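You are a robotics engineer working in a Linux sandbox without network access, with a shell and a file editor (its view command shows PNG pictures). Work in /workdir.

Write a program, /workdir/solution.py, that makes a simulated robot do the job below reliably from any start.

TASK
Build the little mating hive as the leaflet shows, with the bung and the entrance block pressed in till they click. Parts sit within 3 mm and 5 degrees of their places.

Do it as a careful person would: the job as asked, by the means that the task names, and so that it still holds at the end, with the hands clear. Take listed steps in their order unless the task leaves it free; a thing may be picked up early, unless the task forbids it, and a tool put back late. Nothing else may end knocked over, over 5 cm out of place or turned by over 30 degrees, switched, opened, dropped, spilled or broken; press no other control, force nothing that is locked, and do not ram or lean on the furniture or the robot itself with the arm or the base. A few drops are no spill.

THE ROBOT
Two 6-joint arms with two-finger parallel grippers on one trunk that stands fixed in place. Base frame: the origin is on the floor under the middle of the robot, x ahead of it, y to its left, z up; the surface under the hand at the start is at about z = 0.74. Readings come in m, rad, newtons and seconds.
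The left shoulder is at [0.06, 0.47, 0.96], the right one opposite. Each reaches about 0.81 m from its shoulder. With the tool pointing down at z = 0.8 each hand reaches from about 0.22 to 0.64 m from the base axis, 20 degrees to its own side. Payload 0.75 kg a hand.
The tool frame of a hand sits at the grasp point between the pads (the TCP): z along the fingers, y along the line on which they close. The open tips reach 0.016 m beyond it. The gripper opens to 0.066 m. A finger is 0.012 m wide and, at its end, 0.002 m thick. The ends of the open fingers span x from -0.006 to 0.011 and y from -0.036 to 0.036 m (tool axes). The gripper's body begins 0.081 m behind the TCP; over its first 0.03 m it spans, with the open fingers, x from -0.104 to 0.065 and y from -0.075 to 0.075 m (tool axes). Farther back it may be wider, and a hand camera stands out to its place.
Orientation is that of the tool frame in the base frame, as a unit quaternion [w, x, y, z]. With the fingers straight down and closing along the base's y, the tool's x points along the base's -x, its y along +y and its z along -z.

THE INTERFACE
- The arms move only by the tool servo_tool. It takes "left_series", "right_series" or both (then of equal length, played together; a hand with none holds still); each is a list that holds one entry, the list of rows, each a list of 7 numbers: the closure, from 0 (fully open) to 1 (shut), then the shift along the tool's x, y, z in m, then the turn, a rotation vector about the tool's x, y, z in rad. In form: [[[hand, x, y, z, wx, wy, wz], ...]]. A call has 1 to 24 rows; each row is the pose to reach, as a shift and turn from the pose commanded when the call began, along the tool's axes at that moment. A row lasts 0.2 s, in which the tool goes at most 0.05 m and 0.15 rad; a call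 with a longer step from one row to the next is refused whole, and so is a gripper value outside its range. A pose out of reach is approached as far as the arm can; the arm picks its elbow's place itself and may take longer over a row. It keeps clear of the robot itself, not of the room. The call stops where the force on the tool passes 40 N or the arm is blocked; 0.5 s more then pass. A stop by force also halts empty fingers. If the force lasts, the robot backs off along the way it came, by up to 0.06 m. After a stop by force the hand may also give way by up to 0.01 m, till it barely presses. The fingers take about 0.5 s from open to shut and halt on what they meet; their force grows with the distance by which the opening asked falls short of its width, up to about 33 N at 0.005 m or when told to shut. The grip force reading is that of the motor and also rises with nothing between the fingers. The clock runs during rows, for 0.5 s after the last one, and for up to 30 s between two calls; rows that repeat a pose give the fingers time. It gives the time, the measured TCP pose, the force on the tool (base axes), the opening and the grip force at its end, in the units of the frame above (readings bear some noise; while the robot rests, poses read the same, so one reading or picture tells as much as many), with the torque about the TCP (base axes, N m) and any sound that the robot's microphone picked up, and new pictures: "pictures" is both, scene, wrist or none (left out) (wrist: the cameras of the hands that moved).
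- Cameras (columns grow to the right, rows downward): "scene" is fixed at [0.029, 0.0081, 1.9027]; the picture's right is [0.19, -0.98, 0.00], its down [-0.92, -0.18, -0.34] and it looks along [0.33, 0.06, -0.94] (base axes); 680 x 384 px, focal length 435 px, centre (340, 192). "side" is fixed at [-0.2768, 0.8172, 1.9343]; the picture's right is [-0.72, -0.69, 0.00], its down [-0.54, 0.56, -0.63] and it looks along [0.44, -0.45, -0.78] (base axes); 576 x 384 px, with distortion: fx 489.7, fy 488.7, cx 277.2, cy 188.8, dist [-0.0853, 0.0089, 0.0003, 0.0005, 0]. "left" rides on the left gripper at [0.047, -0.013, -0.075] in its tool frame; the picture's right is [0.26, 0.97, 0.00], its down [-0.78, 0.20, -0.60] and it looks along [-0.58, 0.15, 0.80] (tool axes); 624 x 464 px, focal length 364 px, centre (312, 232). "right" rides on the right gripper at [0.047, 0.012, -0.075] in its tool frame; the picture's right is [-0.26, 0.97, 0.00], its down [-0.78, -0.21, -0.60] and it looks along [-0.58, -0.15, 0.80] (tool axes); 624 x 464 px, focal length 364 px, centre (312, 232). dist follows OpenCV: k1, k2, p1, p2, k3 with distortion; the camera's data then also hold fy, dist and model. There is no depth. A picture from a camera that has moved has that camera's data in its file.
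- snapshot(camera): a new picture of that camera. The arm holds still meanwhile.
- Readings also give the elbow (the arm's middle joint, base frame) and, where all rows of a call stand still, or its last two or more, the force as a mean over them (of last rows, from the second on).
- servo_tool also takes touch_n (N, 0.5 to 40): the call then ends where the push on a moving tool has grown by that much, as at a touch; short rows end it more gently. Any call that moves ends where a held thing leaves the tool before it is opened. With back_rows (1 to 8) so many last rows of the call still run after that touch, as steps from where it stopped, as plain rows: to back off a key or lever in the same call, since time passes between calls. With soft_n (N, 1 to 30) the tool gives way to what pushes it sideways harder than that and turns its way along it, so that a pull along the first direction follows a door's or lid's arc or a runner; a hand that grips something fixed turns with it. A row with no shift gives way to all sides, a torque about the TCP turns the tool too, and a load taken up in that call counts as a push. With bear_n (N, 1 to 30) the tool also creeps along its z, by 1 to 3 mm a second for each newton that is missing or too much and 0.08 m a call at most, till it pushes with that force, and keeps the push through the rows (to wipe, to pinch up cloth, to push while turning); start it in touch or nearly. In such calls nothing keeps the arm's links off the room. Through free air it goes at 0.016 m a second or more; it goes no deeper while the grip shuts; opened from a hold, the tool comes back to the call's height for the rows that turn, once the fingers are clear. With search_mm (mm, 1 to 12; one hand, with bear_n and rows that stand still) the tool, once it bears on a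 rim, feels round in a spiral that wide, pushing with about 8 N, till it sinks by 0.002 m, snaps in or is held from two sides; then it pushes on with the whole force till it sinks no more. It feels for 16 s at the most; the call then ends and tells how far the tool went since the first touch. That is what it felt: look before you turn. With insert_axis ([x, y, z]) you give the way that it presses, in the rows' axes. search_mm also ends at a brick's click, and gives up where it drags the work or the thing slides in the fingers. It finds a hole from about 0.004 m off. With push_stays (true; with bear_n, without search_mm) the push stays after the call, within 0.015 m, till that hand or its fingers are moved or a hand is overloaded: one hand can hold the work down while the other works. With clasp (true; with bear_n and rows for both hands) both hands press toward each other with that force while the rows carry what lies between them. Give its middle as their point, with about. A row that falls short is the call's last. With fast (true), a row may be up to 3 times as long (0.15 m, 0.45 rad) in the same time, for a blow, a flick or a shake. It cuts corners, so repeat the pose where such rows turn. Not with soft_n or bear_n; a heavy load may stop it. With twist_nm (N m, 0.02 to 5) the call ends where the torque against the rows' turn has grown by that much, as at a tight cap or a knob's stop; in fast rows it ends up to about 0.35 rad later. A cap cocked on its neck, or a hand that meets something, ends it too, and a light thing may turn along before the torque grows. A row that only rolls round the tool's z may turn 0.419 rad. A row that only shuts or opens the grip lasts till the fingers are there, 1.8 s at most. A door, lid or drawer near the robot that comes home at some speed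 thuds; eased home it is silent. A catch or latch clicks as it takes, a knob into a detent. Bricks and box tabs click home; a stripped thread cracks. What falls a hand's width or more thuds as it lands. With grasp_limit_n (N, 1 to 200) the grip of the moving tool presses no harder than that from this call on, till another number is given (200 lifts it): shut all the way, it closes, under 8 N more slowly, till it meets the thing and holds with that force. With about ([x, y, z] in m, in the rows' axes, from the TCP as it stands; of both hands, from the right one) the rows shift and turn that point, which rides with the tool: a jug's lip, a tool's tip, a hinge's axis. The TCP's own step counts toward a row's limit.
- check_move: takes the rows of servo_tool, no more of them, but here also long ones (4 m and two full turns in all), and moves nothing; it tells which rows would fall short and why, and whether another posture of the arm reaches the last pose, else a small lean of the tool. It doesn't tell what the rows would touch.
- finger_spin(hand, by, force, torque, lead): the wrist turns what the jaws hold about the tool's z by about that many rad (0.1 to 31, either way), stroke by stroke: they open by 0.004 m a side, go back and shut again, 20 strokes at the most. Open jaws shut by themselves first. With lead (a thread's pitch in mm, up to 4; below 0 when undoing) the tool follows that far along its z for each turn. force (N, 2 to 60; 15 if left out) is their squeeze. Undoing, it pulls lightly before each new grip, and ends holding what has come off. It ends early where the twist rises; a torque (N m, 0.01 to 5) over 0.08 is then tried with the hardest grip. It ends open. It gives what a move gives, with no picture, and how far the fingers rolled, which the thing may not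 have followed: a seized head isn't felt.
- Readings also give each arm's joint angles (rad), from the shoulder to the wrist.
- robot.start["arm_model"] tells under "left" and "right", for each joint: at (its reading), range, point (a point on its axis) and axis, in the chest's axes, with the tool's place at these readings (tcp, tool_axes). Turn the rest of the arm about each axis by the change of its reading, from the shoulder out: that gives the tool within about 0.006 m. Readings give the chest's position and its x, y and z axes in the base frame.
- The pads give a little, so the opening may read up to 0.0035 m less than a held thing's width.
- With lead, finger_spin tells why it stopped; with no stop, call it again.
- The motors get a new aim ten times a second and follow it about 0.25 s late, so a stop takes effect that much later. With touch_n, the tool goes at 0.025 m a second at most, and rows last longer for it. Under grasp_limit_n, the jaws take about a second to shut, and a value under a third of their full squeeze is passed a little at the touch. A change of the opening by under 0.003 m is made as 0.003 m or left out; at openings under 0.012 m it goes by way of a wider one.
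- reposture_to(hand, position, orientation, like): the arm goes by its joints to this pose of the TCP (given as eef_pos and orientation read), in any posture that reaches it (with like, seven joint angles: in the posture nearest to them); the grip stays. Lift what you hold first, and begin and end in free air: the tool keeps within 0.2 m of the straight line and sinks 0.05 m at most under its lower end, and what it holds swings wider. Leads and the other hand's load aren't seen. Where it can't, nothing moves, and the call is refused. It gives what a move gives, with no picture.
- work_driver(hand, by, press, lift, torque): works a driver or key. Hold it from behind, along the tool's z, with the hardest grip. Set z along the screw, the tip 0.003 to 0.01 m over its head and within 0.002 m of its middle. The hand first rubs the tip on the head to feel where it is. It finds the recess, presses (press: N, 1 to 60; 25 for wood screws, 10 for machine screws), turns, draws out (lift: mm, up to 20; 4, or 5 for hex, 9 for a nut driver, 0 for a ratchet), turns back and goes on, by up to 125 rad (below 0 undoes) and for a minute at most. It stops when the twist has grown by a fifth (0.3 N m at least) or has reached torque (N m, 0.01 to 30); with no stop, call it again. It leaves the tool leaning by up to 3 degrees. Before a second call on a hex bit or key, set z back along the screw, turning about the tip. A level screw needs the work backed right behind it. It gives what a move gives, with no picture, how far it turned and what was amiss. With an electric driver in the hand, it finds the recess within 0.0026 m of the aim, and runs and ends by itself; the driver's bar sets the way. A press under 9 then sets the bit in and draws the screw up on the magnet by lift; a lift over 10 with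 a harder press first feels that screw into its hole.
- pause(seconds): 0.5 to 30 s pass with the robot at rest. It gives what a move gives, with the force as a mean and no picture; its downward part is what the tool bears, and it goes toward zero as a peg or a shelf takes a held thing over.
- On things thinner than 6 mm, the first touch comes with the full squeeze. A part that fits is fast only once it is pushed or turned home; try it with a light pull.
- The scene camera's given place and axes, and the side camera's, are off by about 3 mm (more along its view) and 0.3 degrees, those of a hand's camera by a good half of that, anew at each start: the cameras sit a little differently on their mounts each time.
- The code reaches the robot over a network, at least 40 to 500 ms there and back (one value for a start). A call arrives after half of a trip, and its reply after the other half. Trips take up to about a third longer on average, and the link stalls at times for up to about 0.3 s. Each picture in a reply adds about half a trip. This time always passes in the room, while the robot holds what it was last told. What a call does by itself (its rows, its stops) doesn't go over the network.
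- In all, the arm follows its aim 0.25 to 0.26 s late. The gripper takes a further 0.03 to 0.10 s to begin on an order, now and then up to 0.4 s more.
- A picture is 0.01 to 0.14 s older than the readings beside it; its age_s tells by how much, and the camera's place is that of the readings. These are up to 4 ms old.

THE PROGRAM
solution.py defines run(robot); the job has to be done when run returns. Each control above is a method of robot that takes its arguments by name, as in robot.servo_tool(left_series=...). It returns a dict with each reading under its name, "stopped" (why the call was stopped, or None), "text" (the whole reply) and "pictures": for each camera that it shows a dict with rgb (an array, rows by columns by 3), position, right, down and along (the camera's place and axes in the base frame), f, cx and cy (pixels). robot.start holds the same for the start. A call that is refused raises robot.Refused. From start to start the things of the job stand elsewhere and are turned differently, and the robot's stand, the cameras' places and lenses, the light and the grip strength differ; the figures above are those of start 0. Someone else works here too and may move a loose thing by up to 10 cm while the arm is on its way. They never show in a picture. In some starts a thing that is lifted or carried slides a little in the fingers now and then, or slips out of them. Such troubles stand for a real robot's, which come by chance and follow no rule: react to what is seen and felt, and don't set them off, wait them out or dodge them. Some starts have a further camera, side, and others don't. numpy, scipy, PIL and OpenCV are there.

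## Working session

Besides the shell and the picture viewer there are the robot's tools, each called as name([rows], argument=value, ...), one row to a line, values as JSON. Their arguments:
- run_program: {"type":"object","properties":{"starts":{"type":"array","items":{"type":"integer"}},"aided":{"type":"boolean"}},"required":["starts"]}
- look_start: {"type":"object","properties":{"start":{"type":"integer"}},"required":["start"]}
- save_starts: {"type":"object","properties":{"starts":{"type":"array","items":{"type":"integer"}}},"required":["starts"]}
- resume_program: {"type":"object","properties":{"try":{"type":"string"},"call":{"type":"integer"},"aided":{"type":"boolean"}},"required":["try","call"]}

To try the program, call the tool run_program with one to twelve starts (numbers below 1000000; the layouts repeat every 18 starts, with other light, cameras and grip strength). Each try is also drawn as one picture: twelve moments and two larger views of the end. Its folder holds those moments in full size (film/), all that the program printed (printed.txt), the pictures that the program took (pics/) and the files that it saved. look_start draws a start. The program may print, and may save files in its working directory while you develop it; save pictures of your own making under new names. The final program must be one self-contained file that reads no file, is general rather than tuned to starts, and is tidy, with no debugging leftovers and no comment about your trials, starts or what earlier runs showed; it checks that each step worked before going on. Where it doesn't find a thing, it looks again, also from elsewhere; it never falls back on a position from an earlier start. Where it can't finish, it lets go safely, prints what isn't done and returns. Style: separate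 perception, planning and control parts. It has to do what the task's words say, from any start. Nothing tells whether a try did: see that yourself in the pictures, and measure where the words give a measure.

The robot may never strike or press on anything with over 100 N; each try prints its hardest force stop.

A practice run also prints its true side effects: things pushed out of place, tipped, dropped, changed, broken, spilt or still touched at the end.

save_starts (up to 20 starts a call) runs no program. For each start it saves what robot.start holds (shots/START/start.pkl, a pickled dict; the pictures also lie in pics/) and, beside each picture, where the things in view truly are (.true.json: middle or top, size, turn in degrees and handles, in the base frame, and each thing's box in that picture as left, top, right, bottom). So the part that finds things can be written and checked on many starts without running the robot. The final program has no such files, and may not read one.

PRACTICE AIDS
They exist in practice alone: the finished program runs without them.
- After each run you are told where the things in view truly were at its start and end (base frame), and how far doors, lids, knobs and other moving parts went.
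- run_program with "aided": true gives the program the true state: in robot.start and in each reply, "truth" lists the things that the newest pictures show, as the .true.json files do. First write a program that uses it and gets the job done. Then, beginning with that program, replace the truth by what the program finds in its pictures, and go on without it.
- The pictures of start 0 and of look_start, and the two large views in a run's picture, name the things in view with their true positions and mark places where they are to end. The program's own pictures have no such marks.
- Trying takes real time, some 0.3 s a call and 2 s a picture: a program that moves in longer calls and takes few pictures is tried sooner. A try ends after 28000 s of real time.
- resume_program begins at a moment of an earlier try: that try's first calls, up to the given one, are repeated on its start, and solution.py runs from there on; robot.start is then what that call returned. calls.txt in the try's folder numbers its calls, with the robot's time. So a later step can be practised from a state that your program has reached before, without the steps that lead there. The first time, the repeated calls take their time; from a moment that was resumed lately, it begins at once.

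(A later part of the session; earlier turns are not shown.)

```bash
cd /workdir; cat dev/src/30_perception.py dev/src/35_survey.py
```

```text
# ============================================================ perception

class Thing:
    """A part or stand. It rests on the table (parent None), on a thing, or in a hand."""

    def __init__(self, name, kind, states):
        self.name, self.kind, self.shape, self.states = name, kind, SHAPES[kind], states
        self.parent = self.local = self.last_seen = None
        self.clicked, self.watched_from = False, []


class Hand:
    """An arm as the cameras know it.

    Its true joint angles are the readings plus a lasting offset and a part
    that drifts with the posture; its camera sits slightly off its mount.
    """

    def __init__(self, name, offset, drift, mount):
        self.name, self.kin = name, Kinematics(name)
        self.offset, self.drift, self.mount = offset, drift, mount
        self.q = self.q_seen = self.force = self.camera = None
        self.opening, self.lens = FULL_OPENING, None

    def hides(self, eye, rays, opening):
        """Which rays from a point in the tool frame pass through the gripper."""
        boxes = HAND_BOXES[((eye < HAND_BOXES[..., 0]) | (eye > HAND_BOXES[..., 1])).any(1)]
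        hidden = crosses_boxes(eye, rays, boxes + [-0.002, 0.002])
        for mirror in ([1, 1, 1], [1, -1, 1]):
            start = eye * mirror - [0, opening / 2, 0]
            hidden |= crosses_hull(start, rays * mirror, FINGER_WEDGE) | crosses_boxes(start, rays * mirror, FINGER_ROOT)
        return hidden

    def sees(self, points, opening):
        """Which points, given in the tool frame, the hand's own camera has in its picture."""
        pixels, seen = self.lens.project(self.camera, points)
        inside = ((pixels > 20) & (pixels < self.lens.size - 20)).all(-1) & (seen[..., 2] > 0)
        return inside & ~self.hides(self.camera[:3, 3], points - self.camera[:3, 3], opening)


class Lens:
    def __init__(self, data):
        self.focal, self.centre = data['f'], np.array([data['cx'], data['cy']]) - 0.5
        self.size = np.array(data['rgb'].shape[1::-1])

    def project(self, camera, points):
        """The pixels of some points, and the points in the camera's frame."""
        seen = apply(inverse(camera), points)
        return seen[..., :2] / np.maximum(seen[..., 2:], 1e-3) * self.focal + self.centre, seen


class Picture(Lens):
    def __init__(self, data, hand=None):
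        super().__init__(data)
        self.hand, self.rgb = hand, data['rgb']
        axes = Rotation.from_matrix(np.array([data['right'], data['down'], data['along']]).T)
        self.given = pose(axes.as_matrix(), data['position'])
        image = cv2.GaussianBlur(self.rgb.astype('f4'), (0, 0), 0.6)
        self.image = 2 * image - image.mean(2, keepdims=True)

    def gaps(self):
        """For each of twelve headings, every pixel's distance to the nearest edge that faces that way."""
        image = cv2.GaussianBlur(self.image, (0, 0), 0.9)
        gx, gy = (cv2.Sobel(image, -1, *order, scale=1 / 4) for order in ((1, 0), (0, 1)))
        doubled = ((gx + 1j * gy) ** 2).sum(-1)
        slope, heading = np.abs(doubled) ** 0.5, np.angle(doubled) / 2
        along = [np.int16(8 * slope * f(heading)) for f in (np.cos, np.sin)]
        edges = cv2.Canny(*along, 8 * 7, 8 * 14, L2gradient=True) > 0
        return np.array([cv2.distanceTransform((~edges | (np.cos(2 * heading - k * np.pi / 6) < 0.85)).astype('u1'),
                                               cv2.DIST_L2, 3) for k in range(12)])

    def edge_gap(self, pixels, headings):
        cells = np.clip(pixels + 0.5, 0, self.size - 1).astype(int)
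        return self.gaps[headings, cells[..., 1], cells[..., 0]]

    def edge_peaks(self, pixels, halves, normals, reach):
        """The distances and strengths of the strongest edges across each piece of outline."""
        steps = np.arange(-reach - 1.5, reach + 1.6, 0.5)
        grid = (pixels[:, None, None] + np.linspace(-1, 1, 5)[:, None, None] * halves[:, None, None]
                + steps[:, None] * normals[:, None, None]).reshape(-1, len(steps), 2).astype('f4')
        strips = cv2.remap(self.image, grid, None, cv2.INTER_CUBIC, borderMode=cv2.BORDER_REPLICATE)
        strips = strips.reshape(len(pixels), 5, len(steps), 3)
        slopes = strips[:, :, 2:] - strips[:, :, :-2]
        slope = np.linalg.norm(slopes.mean(1), axis=2)
        level = slope / (np.linalg.norm(slopes, axis=3).mean(1) + 1e-3)
        before, here, after = slope[:, :-2], slope[:, 1:-1], slope[:, 2:]
        strength = (here > before) * (here >= after) * here ** 2 / (here ** 2 + 25) * level[:, 1:-1] ** 4
        where = steps[2:-2] + 0.25 * (before - after) / np.minimum(before - 2 * here + after, -1e-6)
        best = np.argsort(-strength * (1 - 0.5 * np.abs(steps[2:-2]) / reach), axis=1)[:, :2 + reach // 4]
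        return np.take_along_axis(where, best, 1), np.take_along_axis(strength, best, 1)


def crosses_boxes(eye, rays, boxes):
    """For each ray from the eye: does it pass through one of the boxes before its end?"""
    t = (boxes - eye[:, None])[None] / np.where(np.abs(rays) < 1e-9, 1e-9, rays)[:, None, :, None]
    enter = np.minimum(t[..., 0], t[..., 1]).max(2)
    leave = np.maximum(t[..., 0], t[..., 1]).min(2)
    return ((enter < leave) & (enter < 1) & (leave > 0)).any(1)


def crosses_hull(eye, rays, planes):
    along = rays @ planes[:, :3].T
    t = (planes[:, 3] - planes[:, :3] @ eye) / np.where(np.abs(along) < 1e-9, 1e-9, along)
    enter, leave = np.where(along < 0, t, -np.inf).max(1), np.where(along < 0, np.inf, t).min(1)
    return (enter < leave) & (enter < 1) & (leave > 0)


def crosses_rounds(eye, rays, rounds):
    hit = np.zeros(len(rays), bool)
    a, b = (rays[:, :2] ** 2).sum(1), rays[:, :2] @ eye[:2]
    for radius, *heights in rounds:
        root = np.sqrt(np.maximum(b * b - a * (eye[:2] @ eye[:2] - radius ** 2), 0))
        t = np.sort((heights - eye[2]) / (rays[:, 2:] + 1e-9))
        enter = np.maximum((-b - root) / a, t[:, 0])
        hit |= (enter < np.minimum((root - b) / a, t[:, 1])) & (enter < 1)
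    return hit


class Trace:
    """Pieces of outline in some pictures: where they lie, how they run, and how the doubts move them.

    Distances across a piece count in grains: a pixel, or the width of a bevel if that shows larger.
    """

    BEVEL = 0.0008

    def __init__(self, pictures, pixels, halves, flow, scale, weight, number, shot):
        self.pictures, self.pixels, self.halves, self.flow = pictures, pixels, halves, flow
        self.weight, self.number, self.shot = weight, number, shot
        self.grain = np.maximum(self.BEVEL * scale, 1)
        self.normals = halves[:, ::-1] * [-1, 1] * (self.grain / np.linalg.norm(halves, axis=1))[:, None]
        self.slopes = (self.normals[:, None] @ flow)[:, 0] / self.grain[:, None] ** 2

    def basis(self):
        """The directions of doubt that the pictures can tell about."""
        gains, basis = np.linalg.eigh(self.slopes.T @ (self.slopes * self.weight[:, None]))
        return basis[:, gains > min(0.02, gains[-1] / 2)][:, -24:]

    def edges(self, reach):
        """For each piece: its motion across itself, and the distances and strengths of the edges near it."""
        found = [self.pictures[k].edge_peaks(self.pixels[self.shot == k], self.halves[self.shot == k],
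                                             self.normals[self.shot == k], reach) for k in np.unique(self.shot)]
        return (self.slopes, *map(np.concatenate, zip(*found)))

    def rough_guesses(self, random, count=3):
        """Searches far and wide for ways to bring the outlines near edges that run like them."""
        basis, total = self.basis(), np.cumsum(self.weight)
        some = np.searchsorted(total, (np.arange(160) + 0.5) / 160 * total[-1])
        flow, shot = (self.flow[some] @ basis).astype('f4'), self.shot[some]
        heading = np.round(np.arctan2(*self.normals[some].T[::-1]) / np.pi * 12).astype(int) % 12

        def scores(guesses, blur):
            places = np.tensordot(guesses.astype('f4'), flow, (-1, -1)) + self.pixels[some].astype('f4')
            gaps = np.concatenate([self.pictures[k].edge_gap(places[..., shot == k, :], heading[shot == k])
                                   for k in np.unique(shot)], -1)
            return 2 * min(total[-1], 160) * np.exp(-0.5 * (gaps / blur) ** 2).mean(-1) - 0.5 * (guesses ** 2).sum(-1)

        guesses = random.normal(size=(6000, basis.shape[1]))
        guesses = guesses[np.argsort(-scores(guesses, 5))[:60]]
        for blur, scatter in ((4, 0.3), (3, 0.15), (2.5, 0.07)):
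            brood = np.r_[guesses[None], guesses + scatter * random.normal(size=(60, *guesses.shape))]
            score = scores(brood, blur)
            guesses = brood[score.argmax(0), np.arange(len(guesses))][np.argsort(-score.max(0))[:35]]
        chosen = []
        for guess in guesses:
            if all(np.percentile(np.abs(flow @ (guess - other)), 75) > 4 for other in chosen):
                chosen.append(guess)
        return np.array(chosen[:count]) @ basis.T


class Match:
    """A step, in units of a spread of states, and how well it lays each piece of a trace on an edge."""

    def __init__(self, trace, spread, step, information, hits):
        self.trace, self.spread, self.step, self.information, self.hits = trace, spread, step, information, hits
        self.score = max((2 * hits - 1) @ trace.weight - 0.1 * step @ step, 1e-3)

    def share(self, pieces, doubt=0.3):
        weight = self.trace.weight * pieces
        return self.hits @ weight / (weight.sum() + doubt + 1e-9)

    def is_plausible(self):
        return self.step @ self.step < 25 + 3 * len(self.step)


class World:
    """One Kalman filter over the poses of all things and the errors of both arms."""

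    TOOL_ERROR = np.array([0.005, 0.006, 0.003, 0.055, 0.055, 0.07])
    DRIFT = np.array([0.002, 0.003, 0.004, 0.004, 0.005, 0.004])
    MOUNT = np.array([0.0015, 0.0015, 0.002, 0.003, 0.003, 0.003])

    def __init__(self):
        blocks = (slice(k, k + 6) for k in itertools.count(0, 6))
        self.things = {name: Thing(name, KINDS.get(name, name), next(blocks))
                       for name in ('floor', 'rack', 'holder', *KINDS)}
        self.hands = {name: Hand(name, *itertools.islice(blocks, 3)) for name in HANDS}
        self.x = np.zeros(next(blocks).start)
        self.P = np.zeros((len(self.x), len(self.x)))
        self.random = np.random.default_rng(0)
        self.keep_out, self.front_edge, self.left_edge = [], 0.2, 0.68
        for hand in self.hands.values():
            self.P[hand.drift, hand.drift] = np.diag(self.DRIFT ** 2)
            self.P[hand.mount, hand.mount] = np.diag(self.MOUNT ** 2)
            self.mistrust(hand, 1)

    def __getitem__(self, name):
        return self.things[name]

    def other(self, hand):
        return self.hands[HANDS[1 - HANDS.index(hand.name)]]

    def known(self):
        return [thing for thing in self.things.values() if thing.local is not None]

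    def lying(self):
        return [thing for thing in self.known() if thing.parent is None]

    def riders(self, body):
        """Everything that rests on a thing or is held in a hand."""
        near = [thing for thing in self.known() if thing.parent is body]
        return near + [rider for thing in near for rider in self.riders(thing)]

    @staticmethod
    def base(thing):
        """The thing that carries a thing, or the thing itself."""
        return thing.parent if isinstance(thing.parent, Thing) else thing

    def correction(self, hand, x=None):
        x = self.x if x is None else x
        return x[hand.offset] + x[hand.drift]

    def joints(self, hand, x=None):
        return hand.q + self.correction(hand, x)

    def pose(self, body, x=None):
        x = self.x if x is None else x
        if body is None:
            return np.eye(4)
        if isinstance(body, Hand):
            return body.kin.forward(self.joints(body, x))
        return self.pose(body.parent, x) @ body.local @ from_vector(x[body.states])

    def relative(self, body, frame):
        return inverse(self.pose(frame)) @ self.pose(body)

    def camera(self, picture, x=None):
        x, hand = self.x if x is None else x, picture.hand
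        if hand is None:
            return picture.given
        return self.pose(hand, x) @ hand.camera @ from_vector(x[hand.mount])

    def put(self, thing, parent, local, spread, about=np.eye(4)):
        """Starts afresh on a thing's pose; the spread is meant in its frame `about`."""
        thing.parent, thing.local = parent, local
        self.x[thing.states] = self.P[thing.states] = self.P[:, thing.states] = 0
        self.doubt(thing, spread, about)

    def forget(self, thing):
        if thing.local is not None and self.base(thing).local is not None:
            thing.last_seen = self.pose(thing)
        thing.parent = thing.local = None

    def doubt(self, thing, spread, about=np.eye(4)):
        root = adjoint(about) * spread
        self.P[thing.states, thing.states] += root @ root.T

    def mistrust(self, hand, share):
        """Allows for joint offsets of the kind that turn the tool more than they shift it."""
        working = hand.kin.inverse(shift(0.4, -0.17 * hand.kin.sign, 0.85) @ DOWN)
        root = np.c_[np.linalg.inv(hand.kin.jacobian(working)) * self.TOOL_ERROR, 0.006 * np.eye(6)]
        self.P[hand.offset, hand.offset] += share ** 2 * root @ root.T

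    def age(self, hand):
        """Lets the drifting part of an arm's error change with the way it has gone."""
        if hand.q_seen is not None:
            keep = np.exp(-np.linalg.norm(hand.q - hand.q_seen) / 2)
            self.x[hand.drift] *= keep
            self.P[hand.drift] *= keep
            self.P[:, hand.drift] *= keep
            self.P[hand.drift, hand.drift] += np.diag((1 - keep ** 2) * self.DRIFT ** 2 + 0.0004 ** 2)
        hand.q_seen = hand.q

    def _motion(self, body, x):
        """How each state moves a body: a 6 x N matrix of small motions in the base frame."""
        if isinstance(body, Thing):
            motion = self._motion(body.parent, x)
            motion[:, body.states] = adjoint(self.pose(body, x))
            return motion
        motion = np.zeros((6, len(x)))
        if body is not None:
            jacobian = body.kin.jacobian(self.joints(body, x), np.zeros(3))
            motion[:, body.offset] = motion[:, body.drift] = jacobian
        return motion

    def hidden(self, eye, points, x):
        hidden = crosses_boxes(eye, points - eye, ROBOT_BOXES[:1])
        for body in self.known() + list(self.hands.values()):
            back = inverse(self.pose(body, x))
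            start = apply(back, [eye])[0]
            rays = apply(back, points) - start
            if isinstance(body, Hand):
                hidden |= body.hides(start, rays, body.opening)
                continue
            near = ~hidden & crosses_boxes(start, rays, body.shape.bounds[None] + [-0.002, 0.002])
            if near.any():
                hidden[near] = (crosses_boxes(start, rays[near], body.shape.solids + [8e-5, -8e-5])
                                | crosses_rounds(start, rays[near], body.shape.rounds))
        return hidden

    def outline(self, thing, picture, x):
        """The visible pieces of a thing's edges: middles, half lengths, and weights."""
        camera = self.camera(picture, x)
        ends = apply(self.pose(thing, x), thing.shape.pieces)
        pixels, seen = picture.project(camera, ends)
        length = np.linalg.norm(pixels[:, 1] - pixels[:, 0], axis=1) * (seen[..., 2].min(1) > 0.02)
        counts = np.clip(np.round(length / 14), length > 2.5, 6).astype(int)
        piece = np.repeat(np.arange(len(ends)), counts)
        share = (np.arange(len(piece)) - (np.cumsum(counts) - counts)[piece] + 0.5) / counts[piece]
        along = ends[piece, 1] - ends[piece, 0]
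        middles, halves = ends[piece, 0] + along * share[:, None], along * 0.35 / counts[piece, None]
        pixels = picture.project(camera, middles)[0]
        keep = ((pixels > 4) & (pixels < picture.size - 5)).all(1)
        if keep.any():
            tips = np.concatenate([(middles + halves)[keep], (middles - halves)[keep]])
            keep[keep] = ~self.hidden(camera[:3, 3], tips, x).reshape(2, -1).any(0)
        owners, sharpness = thing.shape.owners[piece[keep]], thing.shape.sharpness[piece[keep]]
        return middles[keep], halves[keep], sharpness / (1 + np.bincount(owners)[owners] / 6)

    def _trace(self, things, pictures, x, root):
        """The outlines in the pictures at the state x, and how the columns of root move them."""
        rows = []
        for shot, picture in enumerate(pictures):
            camera = self.camera(picture, x)
            own = self._motion(picture.hand, x)
            if picture.hand:
                own[:, picture.hand.mount] = adjoint(camera)
            for number, thing in enumerate(things):
                middles, halves, weights = self.outline(thing, picture, x)
                pixels, seen = picture.project(camera, middles)
                pull = np.eye(3)[:2] - seen[:, :2, None] / seen[:, 2:, None] * [0, 0, 1]
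                pull = pull * picture.focal / seen[:, 2:, None] @ camera[:3, :3].T
                flow = np.concatenate([pull, np.cross(middles[:, None], pull)], 2)
                rows.append((pixels, picture.project(camera, middles + halves)[0] - pixels,
                             flow @ ((self._motion(thing, x) - own) @ root), picture.focal / seen[:, 2],
                             weights, np.full(len(middles), number), np.full(len(middles), shot)))
        return Trace(pictures, *map(np.concatenate, zip(*rows)))

    def _refine(self, things, pictures, root, z, reach, scatter):
        """Draws a guess, in units of root, on to the edges near the outlines."""
        for stage in range(5):
            trace = self._trace(things, pictures, self.x + root @ z, root)
            if len(trace.weight) < 10:
                return None
            slopes, where, strength = trace.edges(reach)
            basis = trace.basis()
            guesses = (z @ basis)[None]
            if stage < 2 and reach > 4:
                guesses = np.r_[guesses, guesses + scatter * self.random.normal(size=(4 * reach, basis.shape[1]))]
            step, information, hits = settle(slopes @ basis, where + (slopes @ z)[:, None], strength,
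                                              trace.weight, guesses, min(reach / 4, 4))
            moved = np.percentile(np.abs(slopes @ (basis @ step - z)), 90)
            z, reach = basis @ step, 8 if moved > 4 else 4
            if moved < 0.5:
                break
        return Match(trace, root @ basis, step, information, hits)

    def fit(self, things, pictures, needed=0.66, unanimous=False):
        """Fits the things' edges to the pictures and returns how much speaks for the fit, or 0.

        Guesses drawn from the filter's doubt are improved side by side; the filter
        takes up the best one if it is plausible and matches well. A picture that
        disagrees with the others is left out, unless they have to be unanimous.
        """
        values, vectors = np.linalg.eigh(self.P)
        root = vectors[:, values > 1e-13] * np.sqrt(values[values > 1e-13])
        trace = self._trace(things, pictures, self.x, root)
        if len(trace.weight) < 10:
            return 0.0
        doubt = np.percentile(np.linalg.norm(trace.flow, axis=(1, 2)) / trace.grain, 75)
        starts = [(np.zeros(root.shape[1]), int(min(2 * doubt + 4, 30)), 1)]
        if doubt > 5:
            starts += [(z, 10, 3 / doubt) for z in trace.rough_guesses(self.random)]
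        matches = [match for start in starts if (match := self._refine(things, pictures, root, *start))]
        if not matches:
            return 0.0
        best = max(matches, key=lambda match: match.score)
        agreeing = [p for k, p in enumerate(pictures) if best.share(best.trace.shot == k, 0) >= 0.5]
        if 0 < len(agreeing) < len(np.unique(best.trace.shot)):
            return 0.0 if unanimous else self.fit(things, agreeing, needed)
        if not self._convinces(things, best, needed):
            return 0.0
        self.x = self.x + best.spread @ best.step
        self.P = self.P - best.spread @ (np.eye(len(best.step)) - np.linalg.inv(best.information)) @ best.spread.T
        return best.score

    def _convinces(self, things, match, needed):
        """Whether a fit lays enough of all the edges, and of the first thing's, on edges in the pictures."""
        def share(members):
            return match.share(np.array([thing in members for thing in things])[match.trace.number])

        shares = share(things), max(share(things[:1]), share(things[:1] + self.riders(things[0])))
        return min(shares) > needed - 0.07 and max(shares) > needed and match.is_plausible()

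    def search(self, things, pictures, parent, guesses, spread, about=np.eye(4), **options):
        """Tries the first of the things at several poses and keeps the best fit, if there is one."""
        thing = things[0]
        start = best = 0.0, self.x, self.P, thing.parent, thing.local
        for local in guesses:
            self.x, self.P = start[1].copy(), start[2].copy()
            self.put(thing, parent, local, spread, about)
            match = self.fit(things, pictures, **options)
            if match > best[0]:
                best = match, self.x, self.P, parent, local
        match, self.x, self.P, thing.parent, thing.local = best
        return match


def settle(slopes, where, strength, weight, guesses, blur, noise=0.35):
    """Draws each guess toward the edges near it, ever more narrowly, and keeps the best.

    The guesses are in units of their prior spread. Returns the best one, its
    information matrix, and how well it lays each piece of outline on an edge.
    """
    unit = np.eye(slopes.shape[1])
    outer = (slopes[:, :, None] * slopes[:, None]).reshape(len(slopes), -1)
    for width in np.r_[np.geomspace(max(blur, 1), 0.5, 7), 0.5, 0.5]:
        near = strength * np.exp(-0.5 * ((where - (guesses @ slopes.T)[..., None]) / width) ** 2)
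        total = near.sum(2)
        share = weight / (total + 0.15) / max(noise, 0.7 * width) ** 2
        score = np.log1p(total / 0.15) @ weight - 0.5 * (guesses ** 2).sum(1)
        information = ((total * share) @ outer).reshape(-1, *unit.shape) + unit
        pull = ((near * where).sum(2) * share) @ slopes
        order = np.argsort(-score)[:max(1, int(0.7 * len(score)))]
        guesses = np.linalg.solve(information[order], pull[order, :, None])[..., 0]
    best = order[0]
    return guesses[0], information[best], np.minimum(2 * total[best], 1)


# Each material's red, green and blue as a multiple of the table's.
COLOURS = {'pine': (1.18, 1.21, 1.17), 'beech': (1.41, 1.47, 1.5), 'yellow': (1.27, 1.38, 0.89),
           'red': (0.99, 0.68, 0.77), 'green': (0.34, 0.67, 0.53), 'blue': (0.79, 1.14, 1.51),
           'white': (1.44, 1.74, 2.08), 'brown': (0.69, 0.66, 0.76), 'shade': (0.77, 0.77, 0.8),
           'grey': (1.09, 1.16, 1.24)}


def tones(rgb):
    """Brightness, redness and yellowness on a log scale."""
    axes = np.array([(1 / 3, 1 / 3, 1 / 3), (3, -3, 0), (0, 3, -3)], 'f4')
    return np.log(np.minimum(rgb, 255, dtype='f4') + 10) @ axes.T


class Template:
    """What shows of a thing and its riders from above: spots of colour and level edges."""

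    def __init__(self, world, thing):
        self.rest = shift(z=-thing.shape.bounds[2, 0])
        group = [(part.shape, self.rest @ world.relative(part, thing)) for part in [thing] + world.riders(thing)]

        def shows(points, covers):
            clear, eye = np.ones(len(points), bool), np.array([0, 0, 50.0])
            for shape, at in covers:
                clear &= ~crosses_boxes(eye, apply(inverse(at), points) - eye, shape.solids + [5e-4, -5e-4])
            return clear

        spots = np.concatenate([apply(at, shape.spots) for shape, at in group])
        materials = np.concatenate([shape.materials for shape, _ in group])
        keep = shows(spots, group[1:]) & np.isin(materials, list(COLOURS))
        self.spots, self.materials = spots[keep], materials[keep]
        kinds, index, counts = np.unique(self.materials, return_inverse=True, return_counts=True)
        self.weights = 1 / counts[index] / len(kinds)

        ends = np.concatenate([apply(at, shape.pieces) for shape, at in group])
        middles, along = ends.mean(1), ends[:, 1] - ends[:, 0]
        on_top = np.abs(middles[:, 2:] - self.spots[:, 2]).min(1) < 0.003
        lengths = np.cumsum(np.hypot(*along.T[:2]) * on_top * shows(middles, group))
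        chosen = np.searchsorted(lengths, (np.arange(96) + 0.5) / 96 * lengths[-1])
        self.edges, self.headings = middles[chosen], np.arctan2(*along[chosen].T[1::-1])
        self.radius = np.hypot(*self.edges.T[:2]).max()


class Survey:
    """A picture laid out over the table's plan, to find things wherever they lie."""

    CELL, BORDER = 0.003, 56
    ZONE = np.array([(0.2, 0.74), (-0.46, 0.76)])

    def __init__(self, picture, camera):
        self.picture, self.camera = picture, camera
        self.xs, self.ys = (np.arange(low / self.CELL - self.BORDER, high / self.CELL + self.BORDER) * self.CELL
                            for low, high in self.ZONE)
        self.inner = (slice(self.BORDER, -self.BORDER),) * 2
        self.image = picture.rgb.astype('f4')
        coarser = self.CELL * picture.focal / (camera[2, 3] - TABLE)
        if coarser > 1.5:
            self.image = cv2.GaussianBlur(self.image, (0, 0), 0.4 * coarser)
        self.maps = {}
        colours, seen = self._layer(0.0)
        middle = (slice(self.BORDER + 40, -self.BORDER - 10), slice(self.BORDER + 30, -self.BORDER - 50))
        self.table = np.median(colours[middle][seen[middle]] if seen[middle].any() else colours[0], axis=0)

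    def _layer(self, height):
        grid = np.stack(np.broadcast_arrays(self.xs[:, None], self.ys, TABLE + height), -1)
        pixels = self.picture.project(self.camera, grid)[0].astype('f4')
        seen = ((pixels > 1) & (pixels < self.picture.size - 2)).all(-1)
        return cv2.remap(self.image, np.clip(pixels, -9, 9999), None, cv2.INTER_LINEAR), seen

    def _map(self, height, material=None):
        """How like a material each cell is; with none, its edge's doubled heading as a complex number."""
        key = round(height / 0.004), material
        if key not in self.maps:
            colours, seen = self._layer(0.004 * key[0])
            colours = tones(colours)
            if material:
                colour = tones((self.table + 10) * COLOURS[material] - 10)
                spread = 0.3 * ((colour - tones(self.table)) ** 2).sum() + 0.02
                values = np.exp(-((colours - colour) ** 2).sum(-1) / spread)
            else:
                gx, gy = (cv2.Sobel(colours, -1, *order, scale=1 / 4) for order in ((0, 1), (1, 0)))
                values = ((gy - 1j * gx) ** 2).sum(-1) / ((gx ** 2 + gy ** 2).sum(-1) + 0.025)
            self.maps[key] = values * seen
        return self.maps[key]

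    def table_edges(self, near, left):
        """The table's front x and left y, looking outward from those that it is known to reach."""
        colours, seen = self._layer(0.0)
        unlike = np.linalg.norm(tones(colours) - tones(self.table), axis=2) + ~seen
        i, j = np.searchsorted(self.xs, near), np.searchsorted(self.ys, left)
        edges = []
        for lines in (unlike[i::-1, self.BORDER + 20:j], unlike[i:i + 70, j:].T):
            off = np.percentile(lines, 35, axis=1) > 0.24
            edges.append(self.CELL * max(np.argmax(np.r_[off[:-2] & off[1:-1] & off[2:], True]) - 2, 0))
        return near - edges[0], left + edges[1]

    def find(self, template, allowed):
        """The best score and pose for a template, its origin where `allowed(points)` says it may be."""
        places = np.stack(np.broadcast_arrays(self.xs[:, None], self.ys, TABLE), -1)[self.inner]
        free = allowed(places)
        if not free.any():
            return -np.inf, None
        left, top, columns, rows = cv2.boundingRect(free.astype('u1'))
        window = np.s_[top:top + rows, left:left + columns]
        places, barred = places[window], np.where(free[window], 0, -9).astype('f4')
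        spots = [self._map(z, m) * np.float32(0.5 * w)
                 for z, m, w in zip(template.spots[:, 2], template.materials, template.weights)]
        edges = [self._map(z) for z in template.edges[:, 2]]
        best, corner = (-np.inf, None), np.add((top, left), self.BORDER)
        for yaw in np.linspace(-np.pi, np.pi, int(max(1200 * template.radius, 48)), endpoint=False):
            cells = [np.round(apply(turn(2, yaw), points)[:, :2] / self.CELL).astype(int) + corner
                     for points in (template.spots, template.edges)]
            score = barred.copy()
            for values, (i, j) in zip(spots, cells[0]):
                score += values[i:i + rows, j:j + columns]
            a, b = np.nonzero(score > max(0.6 * score.max(), best[0] - 0.5))
            score = score[a, b]
            for values, (i, j), heading in zip(edges, cells[1], template.headings):
                score += 0.5 / len(edges) * (values[a + i, b + j] * np.exp(-2j * (heading + yaw))).real
            if len(score) and score.max() > best[0]:
                best = score.max(), on_table(*places[a, b][score.argmax(), :2], yaw) @ template.rest
        return best
```

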